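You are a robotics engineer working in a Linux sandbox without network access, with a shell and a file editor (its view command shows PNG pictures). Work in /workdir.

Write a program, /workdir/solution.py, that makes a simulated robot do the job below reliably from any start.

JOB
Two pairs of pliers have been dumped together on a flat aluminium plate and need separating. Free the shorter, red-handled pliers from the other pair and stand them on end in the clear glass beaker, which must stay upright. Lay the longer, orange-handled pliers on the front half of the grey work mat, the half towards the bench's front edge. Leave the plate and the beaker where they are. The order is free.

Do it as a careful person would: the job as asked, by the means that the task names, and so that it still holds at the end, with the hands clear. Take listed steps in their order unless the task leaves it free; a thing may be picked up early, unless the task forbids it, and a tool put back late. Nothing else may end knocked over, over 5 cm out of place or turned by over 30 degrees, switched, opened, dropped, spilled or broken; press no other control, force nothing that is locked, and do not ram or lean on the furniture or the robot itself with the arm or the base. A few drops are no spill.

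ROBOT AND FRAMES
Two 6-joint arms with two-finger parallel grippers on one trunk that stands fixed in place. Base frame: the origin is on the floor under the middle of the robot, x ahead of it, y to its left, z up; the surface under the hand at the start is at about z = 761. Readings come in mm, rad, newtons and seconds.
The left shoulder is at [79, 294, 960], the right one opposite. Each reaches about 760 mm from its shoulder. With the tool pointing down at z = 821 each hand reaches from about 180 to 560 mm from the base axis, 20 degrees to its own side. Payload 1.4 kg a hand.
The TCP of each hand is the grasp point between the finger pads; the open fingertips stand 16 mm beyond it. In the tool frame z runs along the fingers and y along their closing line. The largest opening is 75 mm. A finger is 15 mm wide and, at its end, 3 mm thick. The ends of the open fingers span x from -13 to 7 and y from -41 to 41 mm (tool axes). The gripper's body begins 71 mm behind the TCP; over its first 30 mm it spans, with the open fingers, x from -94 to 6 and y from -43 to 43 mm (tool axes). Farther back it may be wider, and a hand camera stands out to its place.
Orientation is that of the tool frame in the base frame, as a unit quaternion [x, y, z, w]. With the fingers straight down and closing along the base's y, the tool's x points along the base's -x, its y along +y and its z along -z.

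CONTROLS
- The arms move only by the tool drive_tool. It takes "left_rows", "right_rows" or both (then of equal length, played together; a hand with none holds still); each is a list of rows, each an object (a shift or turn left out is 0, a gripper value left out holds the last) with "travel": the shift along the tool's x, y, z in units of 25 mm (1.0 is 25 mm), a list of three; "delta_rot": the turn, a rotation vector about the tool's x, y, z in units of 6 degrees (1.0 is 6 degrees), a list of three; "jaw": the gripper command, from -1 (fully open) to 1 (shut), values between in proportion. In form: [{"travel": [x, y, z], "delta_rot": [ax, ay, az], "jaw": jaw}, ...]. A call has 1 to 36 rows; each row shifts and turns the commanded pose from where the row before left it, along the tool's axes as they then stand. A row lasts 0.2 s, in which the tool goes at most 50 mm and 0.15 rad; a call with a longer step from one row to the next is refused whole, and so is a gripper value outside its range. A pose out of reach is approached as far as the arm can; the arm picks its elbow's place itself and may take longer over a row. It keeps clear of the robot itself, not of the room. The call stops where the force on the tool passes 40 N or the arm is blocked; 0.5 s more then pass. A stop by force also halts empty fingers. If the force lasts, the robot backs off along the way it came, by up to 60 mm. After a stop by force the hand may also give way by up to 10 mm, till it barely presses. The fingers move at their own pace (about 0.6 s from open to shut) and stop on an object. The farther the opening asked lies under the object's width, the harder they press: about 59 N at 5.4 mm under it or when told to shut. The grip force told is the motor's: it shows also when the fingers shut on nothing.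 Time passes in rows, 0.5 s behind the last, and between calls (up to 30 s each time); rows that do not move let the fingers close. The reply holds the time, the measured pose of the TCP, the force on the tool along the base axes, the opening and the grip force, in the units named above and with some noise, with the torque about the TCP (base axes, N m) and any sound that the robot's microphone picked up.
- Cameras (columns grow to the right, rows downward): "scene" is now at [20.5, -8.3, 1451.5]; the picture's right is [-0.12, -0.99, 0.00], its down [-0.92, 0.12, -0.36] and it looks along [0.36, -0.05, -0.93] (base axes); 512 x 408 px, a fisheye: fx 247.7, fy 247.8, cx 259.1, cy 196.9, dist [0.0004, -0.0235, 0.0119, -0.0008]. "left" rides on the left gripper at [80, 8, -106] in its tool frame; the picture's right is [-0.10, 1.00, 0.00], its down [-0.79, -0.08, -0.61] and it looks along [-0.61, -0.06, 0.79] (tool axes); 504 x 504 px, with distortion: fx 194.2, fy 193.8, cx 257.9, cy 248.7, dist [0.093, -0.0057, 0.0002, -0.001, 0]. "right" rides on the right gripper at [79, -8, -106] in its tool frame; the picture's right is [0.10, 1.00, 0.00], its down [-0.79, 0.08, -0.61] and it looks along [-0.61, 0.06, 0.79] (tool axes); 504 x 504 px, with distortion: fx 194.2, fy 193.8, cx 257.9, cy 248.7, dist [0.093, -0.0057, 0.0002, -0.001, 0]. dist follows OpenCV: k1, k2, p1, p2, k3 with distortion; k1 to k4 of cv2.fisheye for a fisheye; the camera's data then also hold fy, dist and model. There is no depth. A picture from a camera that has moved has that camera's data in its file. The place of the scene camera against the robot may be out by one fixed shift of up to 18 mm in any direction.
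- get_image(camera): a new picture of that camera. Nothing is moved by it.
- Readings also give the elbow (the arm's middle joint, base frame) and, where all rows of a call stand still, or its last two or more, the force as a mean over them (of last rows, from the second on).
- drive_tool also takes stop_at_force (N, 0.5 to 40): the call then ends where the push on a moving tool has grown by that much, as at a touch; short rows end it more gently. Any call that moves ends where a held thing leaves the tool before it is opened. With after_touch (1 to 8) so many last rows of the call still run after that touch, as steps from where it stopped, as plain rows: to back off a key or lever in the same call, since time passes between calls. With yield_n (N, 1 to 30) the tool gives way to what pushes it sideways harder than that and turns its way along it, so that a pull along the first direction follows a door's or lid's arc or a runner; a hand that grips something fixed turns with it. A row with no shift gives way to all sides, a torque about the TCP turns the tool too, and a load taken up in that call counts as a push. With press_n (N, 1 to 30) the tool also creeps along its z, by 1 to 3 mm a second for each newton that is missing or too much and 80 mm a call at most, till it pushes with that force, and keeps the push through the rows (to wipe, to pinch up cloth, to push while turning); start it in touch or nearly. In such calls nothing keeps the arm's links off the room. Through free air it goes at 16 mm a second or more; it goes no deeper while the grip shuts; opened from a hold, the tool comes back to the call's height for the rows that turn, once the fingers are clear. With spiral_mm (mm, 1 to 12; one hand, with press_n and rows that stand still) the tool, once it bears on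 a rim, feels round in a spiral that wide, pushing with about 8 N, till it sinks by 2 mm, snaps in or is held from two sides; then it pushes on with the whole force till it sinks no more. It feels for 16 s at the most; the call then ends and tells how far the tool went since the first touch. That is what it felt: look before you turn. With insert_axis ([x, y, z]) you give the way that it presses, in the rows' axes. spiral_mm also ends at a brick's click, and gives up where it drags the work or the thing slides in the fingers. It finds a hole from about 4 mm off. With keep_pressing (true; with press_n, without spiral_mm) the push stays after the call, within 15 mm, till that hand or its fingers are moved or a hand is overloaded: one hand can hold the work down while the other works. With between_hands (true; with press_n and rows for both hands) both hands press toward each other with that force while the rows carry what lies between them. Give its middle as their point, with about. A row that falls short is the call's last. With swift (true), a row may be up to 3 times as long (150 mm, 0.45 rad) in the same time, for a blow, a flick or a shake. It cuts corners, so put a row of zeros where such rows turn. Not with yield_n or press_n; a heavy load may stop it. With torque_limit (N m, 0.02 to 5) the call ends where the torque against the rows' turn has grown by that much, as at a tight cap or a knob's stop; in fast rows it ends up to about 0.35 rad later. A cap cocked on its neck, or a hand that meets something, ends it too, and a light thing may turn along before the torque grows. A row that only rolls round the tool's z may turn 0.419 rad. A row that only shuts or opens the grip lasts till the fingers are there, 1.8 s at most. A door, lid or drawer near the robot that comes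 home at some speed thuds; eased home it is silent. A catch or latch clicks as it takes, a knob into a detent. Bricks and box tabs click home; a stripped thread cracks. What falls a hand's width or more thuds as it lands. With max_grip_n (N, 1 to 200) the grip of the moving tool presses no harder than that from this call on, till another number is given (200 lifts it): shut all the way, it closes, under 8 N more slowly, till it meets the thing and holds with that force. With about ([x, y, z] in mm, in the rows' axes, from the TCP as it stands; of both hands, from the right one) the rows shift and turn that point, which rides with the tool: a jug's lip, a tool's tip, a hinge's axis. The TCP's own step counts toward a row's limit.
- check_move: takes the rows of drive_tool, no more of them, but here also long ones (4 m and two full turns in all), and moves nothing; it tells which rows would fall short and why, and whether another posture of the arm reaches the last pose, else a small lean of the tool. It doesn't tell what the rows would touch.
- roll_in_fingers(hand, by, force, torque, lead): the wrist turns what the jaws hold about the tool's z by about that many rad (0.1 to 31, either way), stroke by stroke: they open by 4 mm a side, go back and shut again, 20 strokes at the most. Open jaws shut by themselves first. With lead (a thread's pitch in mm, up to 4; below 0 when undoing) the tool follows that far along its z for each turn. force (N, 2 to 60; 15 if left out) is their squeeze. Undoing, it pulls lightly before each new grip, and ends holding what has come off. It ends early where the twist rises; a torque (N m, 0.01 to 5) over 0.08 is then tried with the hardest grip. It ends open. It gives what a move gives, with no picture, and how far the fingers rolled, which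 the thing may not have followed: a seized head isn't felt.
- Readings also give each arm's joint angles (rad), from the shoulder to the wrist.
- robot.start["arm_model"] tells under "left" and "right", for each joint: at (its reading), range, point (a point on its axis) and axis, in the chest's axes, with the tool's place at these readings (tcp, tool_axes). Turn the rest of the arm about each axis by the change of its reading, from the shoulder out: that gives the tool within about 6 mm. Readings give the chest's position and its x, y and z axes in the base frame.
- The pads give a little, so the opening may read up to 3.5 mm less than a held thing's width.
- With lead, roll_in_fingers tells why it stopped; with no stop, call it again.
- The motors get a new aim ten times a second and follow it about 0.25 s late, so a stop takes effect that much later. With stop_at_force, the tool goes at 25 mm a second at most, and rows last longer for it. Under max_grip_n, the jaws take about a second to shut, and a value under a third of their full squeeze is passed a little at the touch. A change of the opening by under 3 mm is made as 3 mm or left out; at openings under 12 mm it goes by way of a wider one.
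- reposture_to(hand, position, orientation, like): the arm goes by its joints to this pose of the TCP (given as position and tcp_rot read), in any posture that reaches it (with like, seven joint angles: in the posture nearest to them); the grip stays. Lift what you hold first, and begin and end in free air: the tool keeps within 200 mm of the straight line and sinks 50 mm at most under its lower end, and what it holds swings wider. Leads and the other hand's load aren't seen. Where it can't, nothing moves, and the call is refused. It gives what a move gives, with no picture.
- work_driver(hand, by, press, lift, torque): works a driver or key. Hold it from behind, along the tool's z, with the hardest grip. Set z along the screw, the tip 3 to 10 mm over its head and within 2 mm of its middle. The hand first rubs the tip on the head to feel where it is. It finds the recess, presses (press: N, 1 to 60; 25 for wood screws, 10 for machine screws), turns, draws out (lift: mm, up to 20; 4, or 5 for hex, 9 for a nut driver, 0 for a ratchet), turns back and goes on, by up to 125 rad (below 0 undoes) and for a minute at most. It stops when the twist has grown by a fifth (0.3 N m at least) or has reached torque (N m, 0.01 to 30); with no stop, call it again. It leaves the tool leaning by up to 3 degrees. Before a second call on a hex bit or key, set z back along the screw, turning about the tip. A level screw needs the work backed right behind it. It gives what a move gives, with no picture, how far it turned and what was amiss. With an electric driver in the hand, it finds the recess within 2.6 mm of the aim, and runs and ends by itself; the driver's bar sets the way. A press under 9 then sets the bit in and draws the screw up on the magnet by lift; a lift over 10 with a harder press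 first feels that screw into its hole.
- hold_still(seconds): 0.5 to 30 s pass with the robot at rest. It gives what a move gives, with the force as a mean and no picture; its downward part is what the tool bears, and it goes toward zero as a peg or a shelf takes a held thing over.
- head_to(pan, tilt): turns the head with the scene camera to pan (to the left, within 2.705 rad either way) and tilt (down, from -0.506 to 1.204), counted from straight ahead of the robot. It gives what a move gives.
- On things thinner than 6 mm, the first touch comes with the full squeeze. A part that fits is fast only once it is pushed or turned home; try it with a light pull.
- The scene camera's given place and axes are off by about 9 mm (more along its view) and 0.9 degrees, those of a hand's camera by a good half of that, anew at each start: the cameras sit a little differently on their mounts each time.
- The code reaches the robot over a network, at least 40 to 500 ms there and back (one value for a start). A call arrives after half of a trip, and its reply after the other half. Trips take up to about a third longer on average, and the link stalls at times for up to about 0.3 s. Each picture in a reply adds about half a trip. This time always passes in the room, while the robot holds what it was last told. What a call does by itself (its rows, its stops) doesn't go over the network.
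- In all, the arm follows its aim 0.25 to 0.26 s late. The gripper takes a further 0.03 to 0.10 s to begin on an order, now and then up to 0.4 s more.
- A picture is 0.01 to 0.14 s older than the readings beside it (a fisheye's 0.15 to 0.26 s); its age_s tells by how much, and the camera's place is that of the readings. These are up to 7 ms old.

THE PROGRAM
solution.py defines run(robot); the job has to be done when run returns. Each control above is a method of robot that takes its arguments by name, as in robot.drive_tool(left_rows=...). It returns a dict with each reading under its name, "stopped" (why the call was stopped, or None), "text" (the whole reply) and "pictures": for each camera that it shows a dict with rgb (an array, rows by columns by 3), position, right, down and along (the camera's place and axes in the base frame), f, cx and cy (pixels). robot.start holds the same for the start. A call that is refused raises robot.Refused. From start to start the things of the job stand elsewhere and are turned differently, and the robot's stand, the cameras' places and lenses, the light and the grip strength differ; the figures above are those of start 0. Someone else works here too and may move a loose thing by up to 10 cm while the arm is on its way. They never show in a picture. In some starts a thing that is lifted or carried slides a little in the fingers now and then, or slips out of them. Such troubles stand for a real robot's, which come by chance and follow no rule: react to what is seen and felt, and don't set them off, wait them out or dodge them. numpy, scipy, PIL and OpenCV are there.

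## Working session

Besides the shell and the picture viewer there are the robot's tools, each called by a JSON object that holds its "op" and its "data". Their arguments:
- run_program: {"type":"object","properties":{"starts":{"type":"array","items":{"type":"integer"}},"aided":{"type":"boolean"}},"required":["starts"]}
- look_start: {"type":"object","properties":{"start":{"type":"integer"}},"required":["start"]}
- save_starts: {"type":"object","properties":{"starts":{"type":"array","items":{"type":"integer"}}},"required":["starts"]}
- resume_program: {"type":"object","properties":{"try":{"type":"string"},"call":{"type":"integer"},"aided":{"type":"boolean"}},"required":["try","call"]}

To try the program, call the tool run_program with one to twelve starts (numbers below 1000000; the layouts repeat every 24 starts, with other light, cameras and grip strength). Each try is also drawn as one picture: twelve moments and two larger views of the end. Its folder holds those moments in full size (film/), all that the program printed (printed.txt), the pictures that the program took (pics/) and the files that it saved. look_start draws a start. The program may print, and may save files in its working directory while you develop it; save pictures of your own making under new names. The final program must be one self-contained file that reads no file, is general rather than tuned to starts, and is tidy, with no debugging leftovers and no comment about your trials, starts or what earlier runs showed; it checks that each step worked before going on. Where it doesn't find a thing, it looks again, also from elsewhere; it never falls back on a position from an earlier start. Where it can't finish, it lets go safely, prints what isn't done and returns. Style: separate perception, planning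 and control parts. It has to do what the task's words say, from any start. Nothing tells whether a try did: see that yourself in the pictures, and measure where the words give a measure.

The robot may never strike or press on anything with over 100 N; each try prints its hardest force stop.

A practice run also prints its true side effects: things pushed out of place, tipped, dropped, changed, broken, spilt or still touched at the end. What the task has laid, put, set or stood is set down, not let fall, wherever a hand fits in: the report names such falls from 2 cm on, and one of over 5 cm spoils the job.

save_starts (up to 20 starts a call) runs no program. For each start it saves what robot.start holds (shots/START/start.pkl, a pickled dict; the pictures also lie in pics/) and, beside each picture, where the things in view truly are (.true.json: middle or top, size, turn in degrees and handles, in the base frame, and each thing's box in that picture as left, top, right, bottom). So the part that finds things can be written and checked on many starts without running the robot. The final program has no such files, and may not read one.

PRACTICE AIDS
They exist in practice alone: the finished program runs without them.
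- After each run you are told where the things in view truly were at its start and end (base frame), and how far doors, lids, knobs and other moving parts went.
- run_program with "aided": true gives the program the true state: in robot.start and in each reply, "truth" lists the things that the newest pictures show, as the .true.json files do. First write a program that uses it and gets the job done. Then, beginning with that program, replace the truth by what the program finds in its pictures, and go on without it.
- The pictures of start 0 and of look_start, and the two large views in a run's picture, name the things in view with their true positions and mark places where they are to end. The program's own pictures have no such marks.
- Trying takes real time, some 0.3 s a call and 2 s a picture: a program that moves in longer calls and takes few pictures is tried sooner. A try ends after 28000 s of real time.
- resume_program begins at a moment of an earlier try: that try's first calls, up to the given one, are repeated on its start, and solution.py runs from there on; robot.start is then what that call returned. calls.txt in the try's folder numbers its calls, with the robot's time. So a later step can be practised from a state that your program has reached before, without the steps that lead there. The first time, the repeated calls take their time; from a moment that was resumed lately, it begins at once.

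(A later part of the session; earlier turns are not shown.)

```bash
cd /workdir && cat dev/key.sh && bash dev/key.sh 035_start55 | head -120
```

```text
#!/bin/bash
for d in /workdir/runs/$1*; do echo "== $(basename $d)"; grep -E "PICK|STAND|LAY|touch|shut|>>>>|!!|FAILED|SCENE${2:+|$2}" $d/trace.txt | sed -E 's/ +/ /g; s/fingers [0-9].*//' | cut -c1-190; done
== 035_start55
 8.9 #3 SCENE plate [315.6 42.3] rim [ 269.3 -181. ] stands False {'orange': [319, 82, 776, -89, 0, 80], 'red': [326, 84, 788, -91, 1, 94]}
 8.9 PICK red ['handles', 'finish'] ('0.90', 'left', 4, 1, 30, -4.2, 75)
 17.6 PICK red ['handles', 'finish'] ('0.66', 'left', 4, 1, 30, -6.0, 75)
 36.4 shut 65.7 
 37.9 >>>> Setback: the fingers did not shut on the red pliers alone.
 48.6 #8 SCENE plate [315.8 42. ] rim [ 269.3 -181.1] stands False {'orange': [319, 82, 776, -89, 0, 79], 'red': [327, 82, 788, -92, 0, 94]}
 48.6 PICK red ['handles', 'finish'] ('0.40', 'left', 12, 1, 25, -4.5, 75)
 57.8 PICK red ['handles', 'finish'] ('0.40', 'left', 12, 1, 25, -6.5, 75)
 77.3 shut 64.2 
 78.6 >>>> Setback: the fingers did not shut on the red pliers alone.
 89.7 #13 SCENE plate [315.3 42.5] rim [ 269. -180.7] stands False {'orange': [317, 83, 776, -87, 0, 80], 'red': [324, 83, 787, -93, 0, 94]}
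 89.7 PICK red ['handles', 'finish'] ('0.16', 'left', 12, 1, 25, -4.5, 75)
 89.7 PICK red ['handles', 'put_aside'] ('0.49', 'left', 12, -1, 20, -3.7, 75)
 89.7 PICK red ['joint', 'put_aside'] ('0.60', 'left', 82, -1, 1, -1.5, 57)
 89.7 PICK red ['head', 'put_aside'] ('0.90', 'left', 96, -1, 1, 0.5, 55)
107.6 PICK red ['handles', 'finish'] ('0.16', 'left', 12, 1, 25, -6.5, 75)
107.6 PICK red ['handles', 'put_aside'] ('0.49', 'left', 12, -1, 20, -5.7, 75)
107.6 PICK red ['joint', 'put_aside'] ('0.60', 'left', 82, -1, 2, -3.6, 57)
107.6 PICK red ['head', 'put_aside'] ('0.84', 'left', 96, -1, 2, -1.6, 55)
127.4 shut 51.9 
131.7 #18 held FAILED 13/21 change [ -4.6 -2.3 -14. ] [ -2.2 -32.6 -1.7] grip at [43.8 3.3 25.4] splay 0.1
131.7 LAY 1.02 (array([341., 285., 769.]), array([45., 0., 0.]))
142.7 !! drive_tool stopped in row 2 (left hand): the held thing left the tool; the commanded pose is now the measured one | []
142.7 >>>> Setback: the left arm was stopped: stopped in row 2 (left hand): the held thing left the tool; the commanded pose is now the measured one.
143.9 >>>> Setback: the red pliers have slipped out of the fingers.
151.1 #20 SCENE plate [315.5 42.6] rim [ 269.1 -181. ] stands False {'orange': [315, 84, 776, -87, 0, 94], 'red': [222, 306, 769, 43, 1, 94]}
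151.1 PICK red ['handles', 'finish'] None
151.1 PICK red ['handles', 'put_aside'] ('0.50', 'left', 30, -1, 25, 0.0, 74)
151.1 PICK red ['joint', 'put_aside'] ('0.60', 'left', 82, -1, -1, 0.1, 57)
151.1 PICK red ['head', 'put_aside'] ('0.90', 'left', 96, -1, -1, 0.1, 55)
160.0 PICK red ['handles', 'finish'] None
160.0 PICK red ['handles', 'put_aside'] ('0.50', 'left', 30, -1, 25, 0.0, 75)
160.0 PICK red ['joint', 'put_aside'] ('0.60', 'left', 82, -1, 12, 0.0, 57)
160.0 PICK red ['head', 'put_aside'] ('0.90', 'left', 96, -1, 0, 0.0, 55)
164.8 #22 near FAILED 10/94 [199.6 304.4 768.5] [19. 0. 0.] splay 2.3
164.8 >>>> Setback: the red pliers are not where they were.
171.8 #23 SCENE plate [315.6 42.2] rim [ 269.4 -181.2] stands False {'orange': [316, 84, 776, -87, 0, 94], 'red': [255, 370, 769, -11, 13, 93]}
171.8 PICK red ['handles'] ('0.06', 'left', 46, -1, 12, 0.0, 75)
171.8 PICK red ['head'] ('0.90', 'left', 96, -1, 20, 0.0, 62)
179.5 PICK red ['handles'] None
179.5 PICK red ['head'] ('0.90', 'left', 96, -1, 20, 0.0, 62)
202.0 touch True F 4.9 tips z 760.5 lag [ 2.3 -0.9 10.6]
203.7 shut 24.0 
217.7 #28 SCENE plate [315.5 42.4] rim [ 269.3 -181.1] stands False {'orange': [316, 84, 776, -87, 0, 94], 'red': [251, 372, 769, -13, 0, 94]}
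217.7 PICK red ['handles', 'finish'] None
217.7 PICK red ['handles', 'put_aside'] ('1.02', 'left', 12, -1, 25, 0.0, 75)
217.7 PICK red ['joint', 'put_aside'] ('0.60', 'left', 82, -1, 25, -0.1, 56)
217.7 PICK red ['head', 'put_aside'] ('0.90', 'left', 96, -1, 20, -0.1, 54)
230.5 PICK red ['handles', 'finish'] None
230.5 PICK red ['handles', 'put_aside'] ('1.02', 'left', 12, -1, 25, 0.0, 74)
230.5 PICK red ['joint', 'put_aside'] ('0.60', 'left', 82, -1, 25, 0.0, 56)
230.5 PICK red ['head', 'put_aside'] ('0.90', 'left', 96, -1, 20, 0.0, 54)
245.8 touch True F 3.8 tips z 758.7 lag [ 0.2 -0.4 6.9]
247.5 shut 53.1 
251.8 LAY 1.02 (array([381., 265., 769.]), array([45., 0., 0.]))
271.6 touch True F 3.0 lowest z 774.7 ypr [44.9 0.5 0.2] lag [2.5 1.9 4.6]
283.5 #38 SCENE plate [315.5 42.7] rim [ 269.2 -180.9] stands False {'orange': [316, 84, 776, -87, 0, 94], 'red': [355, 235, 769, 45, 0, 94]}
283.5 PICK red ['handles', 'finish'] ('1.02', 'left', 12, 1, 25, 0.0, 74)
299.6 PICK red ['handles', 'finish'] ('1.02', 'left', 12, 1, 25, 0.0, 75)
303.7 #40 plate FAILED 25/30
309.4 #41 plate FAILED 20/28
313.5 #42 plate FAILED 16/24
323.2 touch True F 8.1 tips z 765.1 lag [ 3.3 1.4 10.7]
324.8 shut 53.7 
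329.1 STAND 1.04 -112 dip 26
364.3 touch True F 0.2 lowest z 760.8 ypr [ -78.6 88.7 -145.8] lag [-0.5 3.3 -4.2]
382.3 #49 SCENE plate [315.5 43. ] rim [ 269.3 -181.3] stands True {'orange': [316, 84, 776, -87, 0, 94]}
382.3 PICK orange ['handles', 'finish'] ('0.59', 'right', 8, 1, 0, 0.0, 75)
395.1 PICK orange ['handles', 'finish'] ('0.59', 'right', 8, 1, 0, 0.0, 74)
419.0 touch True F 4.4 tips z 771.4 lag [-0.4 -5.2 9.6]
420.7 shut 57.0 
425.0 LAY 0.53 (array([480.4, 94.5, 775.7]), array([104., 0., -15.]))
432.7 !! drive_tool stopped in row 28 (right hand): the held thing left the tool; the commanded pose is now the measured one | []
432.7 >>>> Setback: the orange pliers have slipped out of the fingers.
440.2 #55 SCENE plate [315.4 42.9] rim [ 269.5 -182. ] stands True {'orange': [361, 20, 773, 157, 1, 94]}
440.2 PICK orange ['handles', 'finish'] ('0.78', 'left', 66, 1, 0, 0.0, 75)
450.4 PICK orange ['handles', 'finish'] ('0.78', 'left', 66, 1, 0, 0.0, 75)
465.4 touch True F 5.6 tips z 774.5 lag [ 1. -3.5 10.2]
467.1 shut 50.1 
471.4 LAY 0.83 (array([461.1, 75.5, 775.7]), array([ 92., 0., -15.]))
502.0 touch True F 0.2 lowest z 772.6 ypr [ 92.5 0.9 -16.4] lag [-7.4 -0.4 4.4]
517.7 #65 SCENE plate [315.1 42.6] rim [ 269.2 -181.6] stands True {'orange': [474, 31, 769, 93, 0, 94]}
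```

```bash
cd /workdir && cat src/p0_base.py src/p1a_perception.py
```

```text
"""Separate two pairs of pliers: red on end into the beaker, orange onto the mat.

The file has four parts: geometry, perception, planning and control.
Lengths are in mm, angles in rad, poses are 4 x 4 matrices. The "world" is
the base frame as the scene camera sees it; each hand is tied to that world
anew with every picture that it takes.
"""
import itertools
from dataclasses import dataclass, replace
from functools import cached_property

import cv2
import numpy as np
from scipy import ndimage
from scipy.interpolate import CubicSpline
from scipy.spatial import cKDTree
from scipy.spatial.transform import Rotation

# ============================================================================
# Geometry
# ============================================================================

DEG = np.pi / 180
UP = np.array([0.0, 0.0, 1.0])

BENCH_Z = 761.0
MAT_Z = BENCH_Z + 1.0
PLATE_Z = BENCH_Z + 8.0
MAT_SIZE = (368.5, 594.0)
PLATE_SIZE = (130.0, 240.0)
RIM_RADIUS = 34.0
RIM_Z = BENCH_Z + 93.5
BEAKER_DEPTH = 89.5

FULL_OPENING = 75.0
FINGER_THICKNESS = 3.0
FINGER_END = np.array([[7.0, 0.0, 16.0], [-12.0, 0.0, 16.0]])


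def frame(position=(0, 0, 0), turn=(0, 0, 0)):
    """A pose from a position and a rotation vector or matrix."""
    turn = np.asarray(turn, float)
    pose = np.eye(4)
    pose[:3, :3] = turn if turn.ndim == 2 else Rotation.from_rotvec(turn).as_matrix()
    pose[:3, 3] = position
    return pose


def level_frame(x, y, z, yaw=0.0):
    return frame((x, y, z), (0, 0, yaw))


def flattened(pose, z):
    return level_frame(pose[0, 3], pose[1, 3], z, yaw_of(pose))


def shifted(pose, shift):
    """The pose moved along the world's axes."""
    return frame(shift) @ pose


def inverse(pose):
    return np.linalg.inv(pose)


def carry(pose, points):
    """Points given in a pose's own axes, in the axes that the pose is given in."""
    return np.asarray(points, float) @ pose[:3, :3].T + pose[:3, 3]


def unit(vectors):
    vectors = np.asarray(vectors, float)
    return vectors / (np.linalg.norm(vectors, axis=-1, keepdims=True) + 1e-12)


def yaw_of(pose):
    return np.arctan2(pose[1, 0], pose[0, 0])


def turn_between(start, end):
    """The rotation vector from one pose to another, in the first one's axes."""
    return Rotation.from_matrix(start[:3, :3].T @ end[:3, :3]).as_rotvec()


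def gap(first, second):
    """Distance and angle between two poses."""
    return (np.linalg.norm(first[:3, 3] - second[:3, 3]),
            np.linalg.norm(turn_between(first, second)))


def line_between(start, end, step, turn_step):
    """Evenly spaced poses after start, up to and including end."""
    distance, angle = gap(start, end)
    count = max(1, int(np.ceil(max(distance / step, angle / turn_step))))
    share = np.arange(1, count + 1)[:, None] / count
    poses = np.tile(np.eye(4), (count, 1, 1))
    turns = Rotation.from_rotvec(share * turn_between(start, end)).as_matrix()
    poses[:, :3, :3] = start[:3, :3] @ turns
    poses[:, :3, 3] = start[:3, 3] + share * (end[:3, 3] - start[:3, 3])
    return poses


# ============================================================================
# Perception
# ============================================================================

class View:
    """A picture with its camera's model and the colour cues drawn from it."""

    WOOD = (0.17, 0.45)  # log(red / green) and log(green / blue) of the bench

    def __init__(self, picture):
        self.rgb = np.asarray(picture["rgb"])
        axes = np.column_stack([picture["right"], picture["down"], picture["along"]])
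        self.pose = frame(picture["position"], Rotation.from_matrix(axes).as_matrix())
        self.focal = np.array([picture["f"], picture.get("fy", picture["f"])])
        self.middle = np.array([picture["cx"], picture["cy"]])
        self.dist = np.zeros(5)
        given = picture.get("dist", ())
        self.dist[:len(given)] = given
        self.fisheye = picture.get("model") == "fisheye"
        self.open = np.ones(self.rgb.shape[:2], np.float32)

    @property
    def eye(self):
        return self.pose[:3, 3]

    def project(self, points):
        """Pixels of world points; what the lens cannot see lands outside the picture."""
        x, y, z = np.moveaxis((points - self.eye) @ self.pose[:3, :3], -1, 0)
        k = self.dist
        radius = np.hypot(x, y) + 1e-9
        if self.fisheye:
            angle = np.minimum(np.arctan2(radius, z), 1.5)
            s = angle ** 2
            gain = angle * (1 + s * (k[0] + s * (k[1] + s * (k[2] + s * k[3])))) / radius
            u, v = x * gain, y * gain
        else:
            depth = np.maximum(z, radius / 2.2)
            a, b = x / depth, y / depth
            s = a * a + b * b
            gain = 1 + s * (k[0] + s * (k[1] + s * k[4]))
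            u = a * gain + 2 * k[2] * a * b + k[3] * (s + 2 * a * a)
            v = b * gain + k[2] * (s + 2 * b * b) + 2 * k[3] * a * b
        return np.stack([u, v], -1) * self.focal + self.middle

    def silhouette(self, points, margin):
        """The pixels covered by the hull of these world points."""
        mask = np.zeros(self.open.shape, np.uint8)
        hull = cv2.convexHull(np.round(self.project(points)).astype(np.int32))
        cv2.fillConvexPoly(mask, hull, 1)
        cv2.polylines(mask, [hull], True, 1, 2 * margin + 1)
        return mask > 0

    def hide(self, points, margin):
        self.open[self.silhouette(points, margin)] = 0

    @staticmethod
    def sample(image, pixels):
        return ndimage.map_coordinates(image, [pixels[..., 1], pixels[..., 0]], order=1)

    @cached_property
    def _logs(self):
        return np.log(cv2.GaussianBlur(self.rgb.astype(np.float32), (0, 0), 0.6) + 8)

    @cached_property
    def chroma(self):
        """Log colour ratios, freed of the camera's cast by way of the wooden bench."""
        a = self._logs[..., 0] - self._logs[..., 1]
        b = self._logs[..., 1] - self._logs[..., 2]
        wood = (b > 0.22) & (b < 0.8) & (a > -0.15) & (a < 0.4) & (self.light > np.log(90))
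        if wood.sum() < 2000:
            return a, b
        return a - np.median(a[wood]) + self.WOOD[0], b - np.median(b[wood]) + self.WOOD[1]

    @cached_property
    def light(self):
        return self._logs.mean(-1)

    # Each cue is near 1 on its thing and near 0 or below elsewhere.

    @cached_property
    def red(self):
        a, b = self.chroma
        return (a - b - 0.05) / 0.7

    @cached_property
    def orange(self):
        a, b = self.chroma
        return (np.minimum(a, b + 0.1) - 0.2) / 0.35

    @cached_property
    def grey(self):
        a, b = self.chroma
        return np.minimum((0.5 - b - 0.5 * a) / 0.4, 1.3) - 2 * np.maximum(a - 0.35, 0)

    @cached_property
    def dark(self):
        return 1 - np.exp(self.light) / 130

    @cached_property
    def line(self):
        """Thin lines that are darker than what lies on both sides of them."""
        size = 5 if self.fisheye else 9
        kernel = cv2.getStructuringElement(cv2.MORPH_ELLIPSE, (size, size))
        depth = cv2.morphologyEx(self.light, cv2.MORPH_BLACKHAT, kernel)
        return np.tanh(depth / (0.15 if self.fisheye else 0.4))

    def edges(self, shape, pixels, across, radius):
        """How far along `across` the shape's edge lies from each pixel, and if there is one."""
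        steps = np.arange(-radius - 2, radius + 2.01, 0.25)
        probes = pixels[:, None] + steps[:, None] * across[:, None]
        profile = self.sample(getattr(self, shape.cue), probes)
        if shape.cue == "line":
            strength = ndimage.gaussian_filter1d(profile, 4, axis=1)
        else:
            strength = -12 * ndimage.gaussian_filter1d(profile, 3, axis=1, order=1)
            strength *= np.roll(profile, 8, axis=1) > shape.inside
        blocked = ndimage.minimum_filter1d(self.sample(self.open, probes), 13, axis=1) < 0.99
        strength[blocked] = 0
        favour = (np.abs(steps) <= radius) * (1 - 0.4 * (steps / radius) ** 2)
        best = np.clip((np.minimum(strength, 2) * favour).argmax(1), 1, len(steps) - 2)
        before, peak, after = (strength[np.arange(len(best)), best + i] for i in (-1, 0, 1))
        fine = (after - before) / np.maximum(4 * peak - 2 * before - 2 * after, 1e-6)
        return steps[best] + 0.25 * np.clip(fine, -1, 1), peak > 0.2, ~blocked[:, len(steps) // 2]


class Outline:
    """A rigid shape, given by points on its edge, their outward normals and their tangents."""

    bleed = 0.01

    def __init__(self, cue, points, normals, tangents=None, inside=0.4):
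        self.cue, self.inside = cue, inside
        self.points, self.normals = np.asarray(points, float), np.asarray(normals, float)
        self.tangents = np.cross(self.normals, UP) if tangents is None else unit(tangents)

    def outline(self, eye):
        return self.points, self.normals, self.tangents

    def splayed(self, points, splay):
        return points

    @classmethod
    def joined(cls, parts):
        """One shape from several, each given with its pose."""
        points = np.vstack([carry(pose, part.points) for part, pose in parts])
        normals = np.vstack([part.normals @ pose[:3, :3].T for part, pose in parts])
        return cls(parts[0][0].cue, points, normals)

    @classmethod
    def rectangle(cls, size, spacing):
        corners = np.array([[-1, -1, 0], [1, -1, 0], [1, 1, 0], [-1, 1, 0]]) * [*size, 0] / 2
        points, normals = [], []
        for start, end in zip(corners, np.roll(corners, -1, axis=0)):
            for share in np.linspace(0.04, 0.96, int(np.linalg.norm(end - start) / spacing)):
                points.append(start + share * (end - start))
                normals.append(np.cross(unit(end - start), UP))
        return cls("grey", points, normals)

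    @classmethod
    def ring(cls, radius):
        angles = np.linspace(0, 2 * np.pi, 72, endpoint=False)
        normals = np.column_stack([np.cos(angles), np.sin(angles), 0 * angles])
        return cls("line", radius * normals, normals)

    @classmethod
    def fingertips(cls, opening):
        """The fingers' ends as the hand's camera sees them, in the tool's axes."""
        strokes = [((4, 0, 16), (-6, 0, 16), (0, -1, 0), 4),
                   ((-11, 0, 13), (-27, 0, -2), (0, -1, 0), 6),
                   ((7, 3.6, 12), (6, 7.5, -12), (0, 1, 0), 10),
                   ((7, 1.3, 16), (7, 1.9, 16), (1, 0, 1), 3)]
        points, normals, tangents = [], [], []
        for side in (np.array([1, 1, 1]), np.array([1, -1, 1])):
            for start, end, normal, count in strokes:
                points += list((np.linspace(start, end, count) + (0, opening / 2, 0)) * side)
                normals += [unit(normal) * side] * count
                tangents += [np.subtract(end, start) * side] * count
        return cls("dark", points, normals, tangents, inside=-0.3)


class Pliers:
    """A kind of pliers, known by its two coloured handles.

    Its x runs toward the head, its z stands square on its flat side, and its origin
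    lies midway between the handles. Each handle may be splayed outward about the pivot.
    """

    inside = 0.25
    bleed = 0.5  # about how many pixels the handles' colour may spread into a dark surround
    HALF_THICKNESS = 7.0

    def __init__(self, cue, end, collar, pivot, spread, radius, head):
        self.cue, self.end, self.collar, self.pivot, self.head = cue, end, collar, pivot, head
        self.tip = head[-1][0]
        stations = np.linspace(end, collar, len(spread))
        self.spread = CubicSpline(stations, spread)
        self.radius = CubicSpline(stations, radius)

    def width(self, x, splay=0.0):
        """Across both handles or, well beyond them, across the head."""
        if x > self.collar + 15:
            half = np.interp(x, *np.transpose(self.head))
        else:
            x = np.clip(x, self.end, self.collar)
            half = self.spread(x) + self.radius(x)
        return 2 * float(half + abs(self.pivot - x) * np.tan(splay))

    def splayed(self, points, splay):
        x, y, z = (points - (self.pivot, 0, 0)).T
        angle = -splay * np.sign(y) * (x < 0)
        cos, sin = np.cos(angle), np.sin(angle)
        return np.column_stack([self.pivot + x * cos - y * sin, x * sin + y * cos, z])

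    def outline(self, eye):
        x = np.linspace(self.end + 7, self.collar - 4, 20)
        points, normals = [], []
        for side in (1, -1):
            middles = np.column_stack([x, side * self.spread(x), 0 * x])
            along = np.column_stack([1 + 0 * x, side * self.spread(x, 1), 0 * x])
            across = unit(np.cross(along, middles - eye))
            axes = np.column_stack([self.radius(x), self.radius(x), self.HALF_THICKNESS + 0 * x])
            bulge = axes * unit(axes * across)
            points += [middles + bulge, middles - bulge]
            normals += [across, -across]

            cap = np.array([self.end + 5, side * self.spread(self.end), 0])
            sideways = unit(np.cross(cap - eye, (1, 0, 0)))
            back = unit(np.cross(cap - eye, sideways))
            fan = unit([back + k * sideways for k in (-0.6, -0.2, 0.2, 0.6)])
            axes = np.array([5, self.radius(self.end), self.HALF_THICKNESS])
            points.append(cap + axes * unit(axes * fan))
            normals.append(fan)

            points.append([(self.collar, side * self.spread(self.collar) + y, 5) for y in (-2, 0, 2)])
            normals.append([(1, 0, 0)] * 3)
        points, normals = np.vstack(points), np.vstack(normals)
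        return points, normals, unit(np.cross(normals, points - eye))

    @cached_property
    def parts(self):
        """The head and the two handles, each by points on its hull."""
        handle = np.array([(x, self.spread(x) + side * self.radius(x), 0)
                           for x in np.linspace(self.end, self.collar, 6) for side in (-1, 1)])
        head = self.footprint[self.footprint[:, 0] >= self.collar]
        return [np.vstack([part + self.HALF_THICKNESS * UP, part - self.HALF_THICKNESS * UP])
                for part in (head, handle, handle * (1, -1, 1))]

    @cached_property
    def rods(self):
        """Points along the middle of the shut pair's handles and jaws."""
        x = np.arange(self.end + 5, self.tip, 4.0)
        y = np.where(x < self.collar, self.spread(x),
                     np.interp(x, *np.transpose(self.head)) - self.HALF_THICKNESS)
        return np.vstack([np.column_stack([x, side * y, 0 * x]) for side in (1, -1)])

    @cached_property
    def footprint(self):
        """Points along the shut pair's outer edges and middle."""
        handles = [(x, self.width(x) / 2) for x in np.linspace(self.end, self.collar, 8)]
        return np.array([(x, side * half, 0) for x, half in handles + self.head for side in (-1, 0, 1)])


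RED = Pliers("red", end=-50.6, collar=51.2, pivot=81.5, spread=(20.3, 20.8, 20.3, 17.7, 13.2),
             radius=(6.1, 6.4, 6.4, 6.8, 8.5), head=[(75, 14), (100, 12), (122, 7)])
ORANGE = Pliers("orange", end=-80.3, collar=87.6, pivot=117.0, spread=(21.7, 22.5, 22.1, 19.0, 13.7),
                radius=(6.2, 6.4, 6.2, 7.0, 9.0), head=[(112, 20), (137, 25), (162, 24)])
PLATE = Outline.rectangle(PLATE_SIZE, 6)
MAT = Outline.rectangle(MAT_SIZE, 10)
RIM = Outline.ring(RIM_RADIUS)


@dataclass
class Placed:
    """A shape at a pose, and how well a picture bears that out."""

    shape: object
    pose: np.ndarray
    splay: float = 0.0
    hits: int = 0       # outline points that lie on an edge
    visible: int = 0    # outline points that the picture could show

    def sound(self, share, hits):
        return self.hits >= max(hits, share * self.visible)

    def at(self, pose):
        return replace(self, pose=pose)

    def points(self, own_points):
        return carry(self.pose, self.shape.splayed(own_points, self.splay))

    @property
    def footprint(self):
        return self.points(self.shape.footprint)


def best_of(matches):
    return max(matches, key=lambda match: match.hits)


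def leeway(xy, z, tilt, yaw, splay=0.01):
    """How far a fit may stray: mm in and out of the shape's plane, then degrees."""
    return np.array([xy, xy, z, tilt * DEG, tilt * DEG, yaw * DEG, splay * DEG])


def search(view, guess, reach, turns, cell=2.0):
    """Slide and turn a shape in its own plane; the best place for each turn, best first."""
    shape = guess.shape
    points, normals, _ = shape.outline(1e4 * UP)
    points = shape.splayed(points, guess.splay)
    if shape.cue == "line":
        taps, weights = [points, points - 7 * normals, points + 7 * normals], [1, -0.5, -0.5]
    else:
        taps, weights = [points - 4 * normals, points + 4 * normals], [1, -1]
    weights = np.repeat(weights, len(points)).astype(np.float32)
    taps = np.vstack(taps)

    border = int(np.linalg.norm(taps[:, :2], axis=1).max() / cell) + 2
    half = (np.broadcast_to(reach, 2) / cell).astype(int)
    x, y = np.meshgrid(*(np.arange(-h - border, h + border + 1) * cell for h in half), indexing="ij")
    pixels = view.project(carry(guess.pose, np.stack([x, y, 0 * x], -1)))
    neutral = 0.0 if shape.cue == "line" else 0.5
    plane = view.sample((np.clip(getattr(view, shape.cue), 0, 1) - neutral) * view.open, pixels)

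    found = []
    for turn in turns:
        score = np.zeros(2 * half + 1, np.float32)
        cells = np.round(carry(level_frame(0, 0, 0, turn), taps)[:, :2] / cell).astype(int) + border
        for (i, j), weight in zip(cells, weights):
            score += weight * plane[i:i + score.shape[0], j:j + score.shape[1]]
        best = (np.unravel_index(score.argmax(), score.shape) - half) * cell
        found.append((score.max(), guess.at(guess.pose @ level_frame(*best, 0, turn))))
    return [place for _, place in sorted(found, key=lambda entry: -entry[0])]


def fit(view, guess, stray, radii, start=None):
    """Adjust a shape's pose and splay till its outline lies on the picture's edges.

    `stray` is a leeway round the guess; each radius (pixels) is one round of looking for edges.
    """
    shape = guess.shape
    state = np.zeros(8)  # shift, turn, splay and bleed
    if start is not None:
        state[:6] = np.r_[carry(inverse(guess.pose), start[:3, 3]), turn_between(guess.pose, start)]
    stiffness = np.diag(1 / np.r_[stray, shape.bleed] ** 2)
    nudges = np.diag([0.05] * 3 + [0.0005] * 5)

    def pose_at(values):
        return guess.pose @ frame(values[:3], values[3:6])

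    def pixels_of(points, values):
        return view.project(carry(pose_at(values), shape.splayed(points, guess.splay + values[6])))

    for radius in radii:
        points, normals, tangents = shape.outline(carry(inverse(pose_at(state)), view.eye))
        pixels = pixels_of(points, state)
        across = unit(pixels_of(points + tangents, state) - pixels)[:, ::-1] * (1, -1)
        across *= np.sign((across * (pixels_of(points + normals, state) - pixels)).sum(1))[:, None]
        shift, found, visible = view.edges(shape, pixels, across, radius)
        goals, across, points = (pixels + shift[:, None] * across)[found], across[found], points[found]

        def misses(values):
            return ((pixels_of(points, values) - goals) * across).sum(1) + values[7]

        for _ in range(4):
            miss = misses(state)
            slope = np.column_stack([(misses(state + n) - miss) / n.sum() for n in nudges])
            weighted = slope.T / (1 + (miss / max(0.5, radius / 4)) ** 2)
            state = state - np.linalg.solve(weighted @ slope + stiffness,
                                            weighted @ miss + stiffness @ state)
    hits = int((np.abs(misses(state)) < 1.2).sum())
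    return Placed(shape, pose_at(state), guess.splay + state[6], hits, int(visible.sum()))


def locate(view, guess, reach, turns, stray, radii, cell=2.0, tries=3):
    """Search for a shape round a guess, and refine the best places found."""
    places = search(view, guess, reach, np.asarray(turns) * DEG, cell)
    return best_of([fit(view, place, stray, radii) for place in places[:tries]])
```

```bash
cd /workdir && cat src/p1b_survey.py src/p1c_hand.py
```

```text
# -- The scene camera's picture -----------------------------------------------

@dataclass
class Scene:
    """What the scene camera shows; the plate and the beaker's rim are None if it does not."""

    mat: np.ndarray
    plate: np.ndarray
    rim: np.ndarray
    lying: dict
    red_stands: bool
    clutter: np.ndarray


def head_down(azimuth):
    """The red pliers on end, with their tip at the origin and their underside toward azimuth."""
    return (level_frame(0, 0, 0, azimuth) @ frame(turn=(0, np.pi / 2, 0))
            @ frame((-RED.tip, 0, 0), (np.pi, 0, 0)))


def beaker_points(rim, loaded):
    """Points on the beaker's wall and, if it is loaded, round the pliers that stick out."""
    heights = np.arange(BENCH_Z - RIM_Z, 95 if loaded else 1, 8.5)
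    return carry(rim, np.vstack([RIM.points[::3] * (1 + max(z, 0) / 80) + z * UP for z in heights]))


def ground_under(pair, plate):
    """The height of the plate or the bench under each point of a pair's footprint."""
    if plate is None:
        return np.full(len(pair.footprint), BENCH_Z)
    on_plate = np.abs(carry(inverse(plate), pair.footprint)[:, :2]) < np.array(PLATE_SIZE) / 2
    return np.where(on_plate.all(1), PLATE_Z, BENCH_Z)


def over(under, upper):
    """Which points of one pair's footprint lie over another pair."""
    return cKDTree(under.footprint).query(upper.footprint)[0] < 18


def find_lying(view, pliers, plate, other=None):
    """Look all over the bench for a pair that lies flat, maybe on top of the other one."""
    stray = leeway(5, 2, 3, 5, 2)
    matches = []
    for splay in np.array([0, 4, 8, 13]) * DEG:
        guess = Placed(pliers, level_frame(420, 30, PLATE_Z + 8), splay)
        matches.append(locate(view, guess, (280, 500), range(0, 360, 6), stray, (3, 2, 1.5), 3, 5))
        if matches[-1].sound(0.8, 50):
            break
    match = best_of(matches)
    if not match.sound(0.6, 50):
        return None
    support = ground_under(match, plate)
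    if other is not None:
        support[over(other, match)] = other.pose[2, 3] + 4
    z = support.mean() + 8
    sight = match.pose[:3, 3] - view.eye
    pose = flattened(shifted(match.pose, sight * (z - match.pose[2, 3]) / sight[2]), z)
    return fit(view, match.at(pose), stray, (2, 1.5))


def wholeness(view, rim):
    """How clearly a ring shows in its weakest third; cable loops and busy things score low."""
    on, inside, outside = (view.sample(view.line, view.project(carry(rim, RIM.points * scale)))
                           for scale in (1, 0.75, 1.25))
    beside = (inside + outside) / 2
    shown = np.clip((on - beside) / 0.3, 0, 1)
    return ndimage.uniform_filter1d(shown, len(shown) // 3, mode="wrap").min() - 2 * np.median(beside)


def find_beaker(view, last_rim):
    """The beaker's rim: whole and anywhere on the bench, or else partly hidden where it last was."""
    def ring_near(pose, reach):
        return locate(view, Placed(RIM, pose), reach, [0], leeway(5, 2, 0.3, 0.01), (2, 1.5))

    rims = [ring_near(level_frame(x, y, RIM_Z), 60).pose
            for x in range(200, 561, 120) for y in range(-480, 481, 120)]
    rim = max(rims, key=lambda pose: wholeness(view, pose))
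    if wholeness(view, rim) > 0.25:
        return flattened(rim, RIM_Z)
    return last_rim if last_rim is not None and ring_near(last_rim, 12).sound(0.4, 0) else None


def standing_hits(view, rim):
    """How well the picture bears out that the red pliers stand head down inside a rim."""
    x, y = np.mgrid[-140:141:2, -140:141:2]
    red = view.sample(view.red, view.project(carry(rim, np.stack([x, y, 12 + 0 * x], -1)))) > 0.2
    if red.sum() < 50 or np.hypot(np.median(x[red]), np.median(y[red])) > RIM_RADIUS + 9:
        return 0
    foot = shifted(rim, -BEAKER_DEPTH * UP)
    stray = np.array([3, 6, 6, 0.3, 0.15, 0.15, 0.06])
    hits = 0
    for lean in [np.zeros(3), *(16 * DEG * RIM.normals[::12])]:
        for spin in np.arange(0, 180, 30) * DEG:
            pose = foot @ frame(-45 * np.cross(lean, UP), lean) @ head_down(spin)
            hits = max(hits, fit(view, Placed(RED, pose, 7 * DEG), stray, (4, 2, 1.5)).hits)
    return hits


def pale_streaks(view, region):
    """Thin, pale things that stand out of the grain on an even surface."""
    ground = ndimage.median_filter(view.light, 9)
    rise = ndimage.gaussian_filter(view.light - ground, 0.7)
    even = ndimage.minimum_filter(view.light, 9) > ground - 0.2
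    inner = ndimage.binary_erosion(region, iterations=6)
    return inner & even & (rise > max(0.03, 6.5 * np.median(np.abs(rise[inner]))))


def bare_pixels(view, mat):
    """Where the scene camera sees nothing but bench or mat, lit or in shadow."""
    (a, b), light = view.chroma, view.light
    on_mat = view.silhouette(carry(mat, MAT.points), 2)
    usual_a, usual_b, usual_light = (np.median(image[on_mat]) for image in (a, b, light))
    mat_like = on_mat & (np.abs(a - usual_a) < 0.25) & (np.abs(b - usual_b) < 0.25)
    wood_like = (a > 0.02) & (a < 0.28) & (b > 0.2) & (b < 0.7)
    speckled = np.abs(light - ndimage.median_filter(light, 7)) > 0.11
    pale = on_mat & (light - ndimage.median_filter(light, 21) > 0.16) & (light > usual_light + 0.15)
    taken = ~(mat_like | wood_like) | speckled | pale | (light < usual_light - 1.1)
    taken |= ndimage.binary_dilation(pale_streaks(view, on_mat))
    return cv2.morphologyEx(taken.astype(np.uint8), cv2.MORPH_CLOSE, np.ones((5, 5))) == 0


def clutter_points(view, bare):
    """Points that things standing on the bench may take up, judged by their silhouettes."""
    x, y = np.meshgrid(np.arange(130, 860, 6.0), np.arange(-560, 640, 6.0), indexing="ij")

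    def seen(image, z):
        return view.sample(image, view.project(np.stack([x, y, z + 0 * x], -1)))

    lit = bare & (view.light > np.median(view.light[bare]) - 0.5)
    front_edge = x[np.argmax(seen(1.0 * lit, BENCH_Z).mean(1) > 0.6), 0]
    standing = x > front_edge + 20
    points = [np.column_stack([x[~standing], y[~standing], BENCH_Z + 0 * x[~standing]])]
    for level in range(30):
        z = BENCH_Z + 2 + 10 * level
        if level % 4 == 3:
            standing = ndimage.binary_dilation(standing)  # things may widen toward the top
        standing &= seen(1.0 * bare, z) < 0.6
        points.append(np.column_stack([x[standing], y[standing], z + 0 * x[standing]]))
    return np.vstack(points)


def read_scene(view, last_mat=None, last_rim=None):
    """Find the things of the job; the mat levels the picture and anchors the world."""
    match = locate(view, Placed(MAT, level_frame(650, 150, MAT_Z)), (200, 350), range(-20, 21, 2),
                   leeway(20, 20, 1.5, 3), (4, 3, 2, 2), 3)
    if not match.sound(0.5, 70):
        return None
    mat = flattened(match.pose, MAT_Z)
    if last_mat is not None and gap(mat, last_mat)[0] < 20:
        mat = last_mat
    view.pose = mat @ inverse(match.pose) @ view.pose
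    bare = bare_pixels(view, mat)

    match = locate(view, Placed(PLATE, level_frame(380, 50, PLATE_Z)), (200, 300), range(-90, 90, 4),
                   leeway(10, 1, 0.3, 5), (3, 2, 2), 3)
    plate = flattened(match.pose, PLATE_Z) if match.sound(0.6, 60) else None
    if plate is not None:
        bare |= view.silhouette(carry(plate, PLATE.points), 3)

    orange = find_lying(view, ORANGE, plate)
    red = find_lying(view, RED, plate, orange)
    rim = find_beaker(view, last_rim)
    red_stands = rim is not None and standing_hits(view, rim) > (32 if red is None else red.hits)
    if rim is not None:
        bare |= view.silhouette(beaker_points(rim, red_stands), 2)
    lying = {pair.shape: pair for pair in (orange, None if red_stands else red) if pair}
    for pair in lying.values():
        bare |= view.silhouette(pair.footprint, 4)
    return Scene(mat, plate, rim, lying, red_stands, clutter_points(view, bare))


# -- The hands' pictures ------------------------------------------------------

def find_fingers(view, tool, opening):
    """Where the hand's camera sees its own fingers; `tool` is where they should be."""
    guess = Placed(Outline.fingertips(opening), tool)
    starts = [tool @ frame((0.8 * up, side, 0.6 * up)) for up in (-10, 0, 10) for side in (-5, 0, 5)]
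    match = best_of([fit(view, guess, leeway(8, 8, 0.01, 0.01), (6, 4, 2, 2), start) for start in starts])
    return match if match.sound(0, 34) else None


def hide_gripper(view, tool, opening):
    finger = np.array([(7, 0, 16), (-8, 0, 16), (7, 3, 16), (7, 0, -58), (2, 27, -58),
                       (-94, 0, -65), (-94, 20, -65)]) + (0, opening / 2, 0)
    body = [(x, y, z) for x in (6, -94) for y in (-55, 55) for z in (-66, -100)]
    for part in (finger, finger * (1, -1, 1), body):
        view.hide(carry(tool, part), 3)


def hide_pliers(view, pair):
    for part in pair.shape.parts:
        view.hide(pair.points(part), 2)


def find_held(view, tool, load):
    """Where a pair sits in the fingers: as before, unless it has clearly slid or sagged.

    A load is a pair of pliers whose pose is given in the tool's axes.
    """
    before = fit(view, load.at(tool @ load.pose),
                 np.array([0.5, 2, 0.5, DEG, DEG, 5 * DEG, 0.3 * DEG]), (5, 3, 2, 2))
    stray = np.array([15, 2, 4, 4 * DEG, 15 * DEG, 6 * DEG, 0.3 * DEG])
    matches = []
    for sag in np.array([0, -12, 12, -25, 25]) * DEG:
        guess = load.at(tool @ frame(turn=(0, sag, 0)) @ load.pose)
        matches.append(locate(view, guess, (40, 4), [0], stray, (8, 5, 3, 2, 2), tries=1))
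        if matches[-1].sound(0.8, 25):
            break
    slid = best_of(matches)
    if slid.sound(max(0.5, before.hits / max(before.visible, 1)), max(22, before.hits + 0.15 * before.visible)):
        return slid
    return before if before.sound(0.5, 22) else None


def find_near(view, pair, reach, tilt):
    """A lying pair, up to `reach` and about `tilt` degrees from where it is expected."""
    stray = leeway(8, 1.5 + tilt / 2, tilt, 5, 1.5)
    stray[4] = min(tilt, 4) * DEG  # a pair rolls far more readily than it pitches
    match = best_of([locate(view, pair.at(pair.pose @ frame(turn=(roll * DEG, 0, 0))), reach,
                            range(-12, 13, 4), stray, (8, 5, 3, 2, 2))
                     for roll in ((0, -14, 14) if tilt > 5 else (0,))])
    return match if match.sound(0.65, 30) else None


def find_plate(view, plate):
    match = locate(view, Placed(PLATE, plate), 50, range(-8, 9, 4), leeway(20, 15, 4, 4), (14, 8, 4, 2, 2))
    return match if match.sound(0.7, 40) else None


def find_ground(view, scene, spot):
    """Where a spot on the bench appears to be, judged by the edges of mat and plate."""
    parts = [(shape, inverse(spot) @ pose) for shape, pose in ((MAT, scene.mat), (PLATE, scene.plate))
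             if pose is not None]
    guess = Placed(Outline.joined(parts), spot)
    match = best_of([fit(view, guess, leeway(6, 6, 3, 3), (first, 10, 5, 3, 2)) for first in (10, 18, 28)])
    return match if match.sound(0.5, 22) else None


def find_rim(view, rim, reach):
    """The beaker's rim, up to `reach` from where it is expected, sideways or in height.

    The darkest ring counts, since the beaker's wall and its shadow also show as faint lines.
    """
    def darkness(ring):
        return view.sample(view.line * view.open, view.project(ring.points(RIM.points))).sum()

    guess, matches = Placed(RIM, rim), []
    for rise in np.linspace(-reach, reach, 1 + 2 * int(reach / 9)) * 0.8:
        start = search(view, guess.at(shifted(rim, rise * UP)), reach, [0], 1.5)[0]
        matches.append(fit(view, guess, leeway(reach / 2, reach / 3, 2.5, 0.01), (7, 4, 3, 2, 2), start.pose))
    match = max(matches, key=darkness)
    return match if match.sound(0.65, 25) or match.sound(0.85, 18) else None
```

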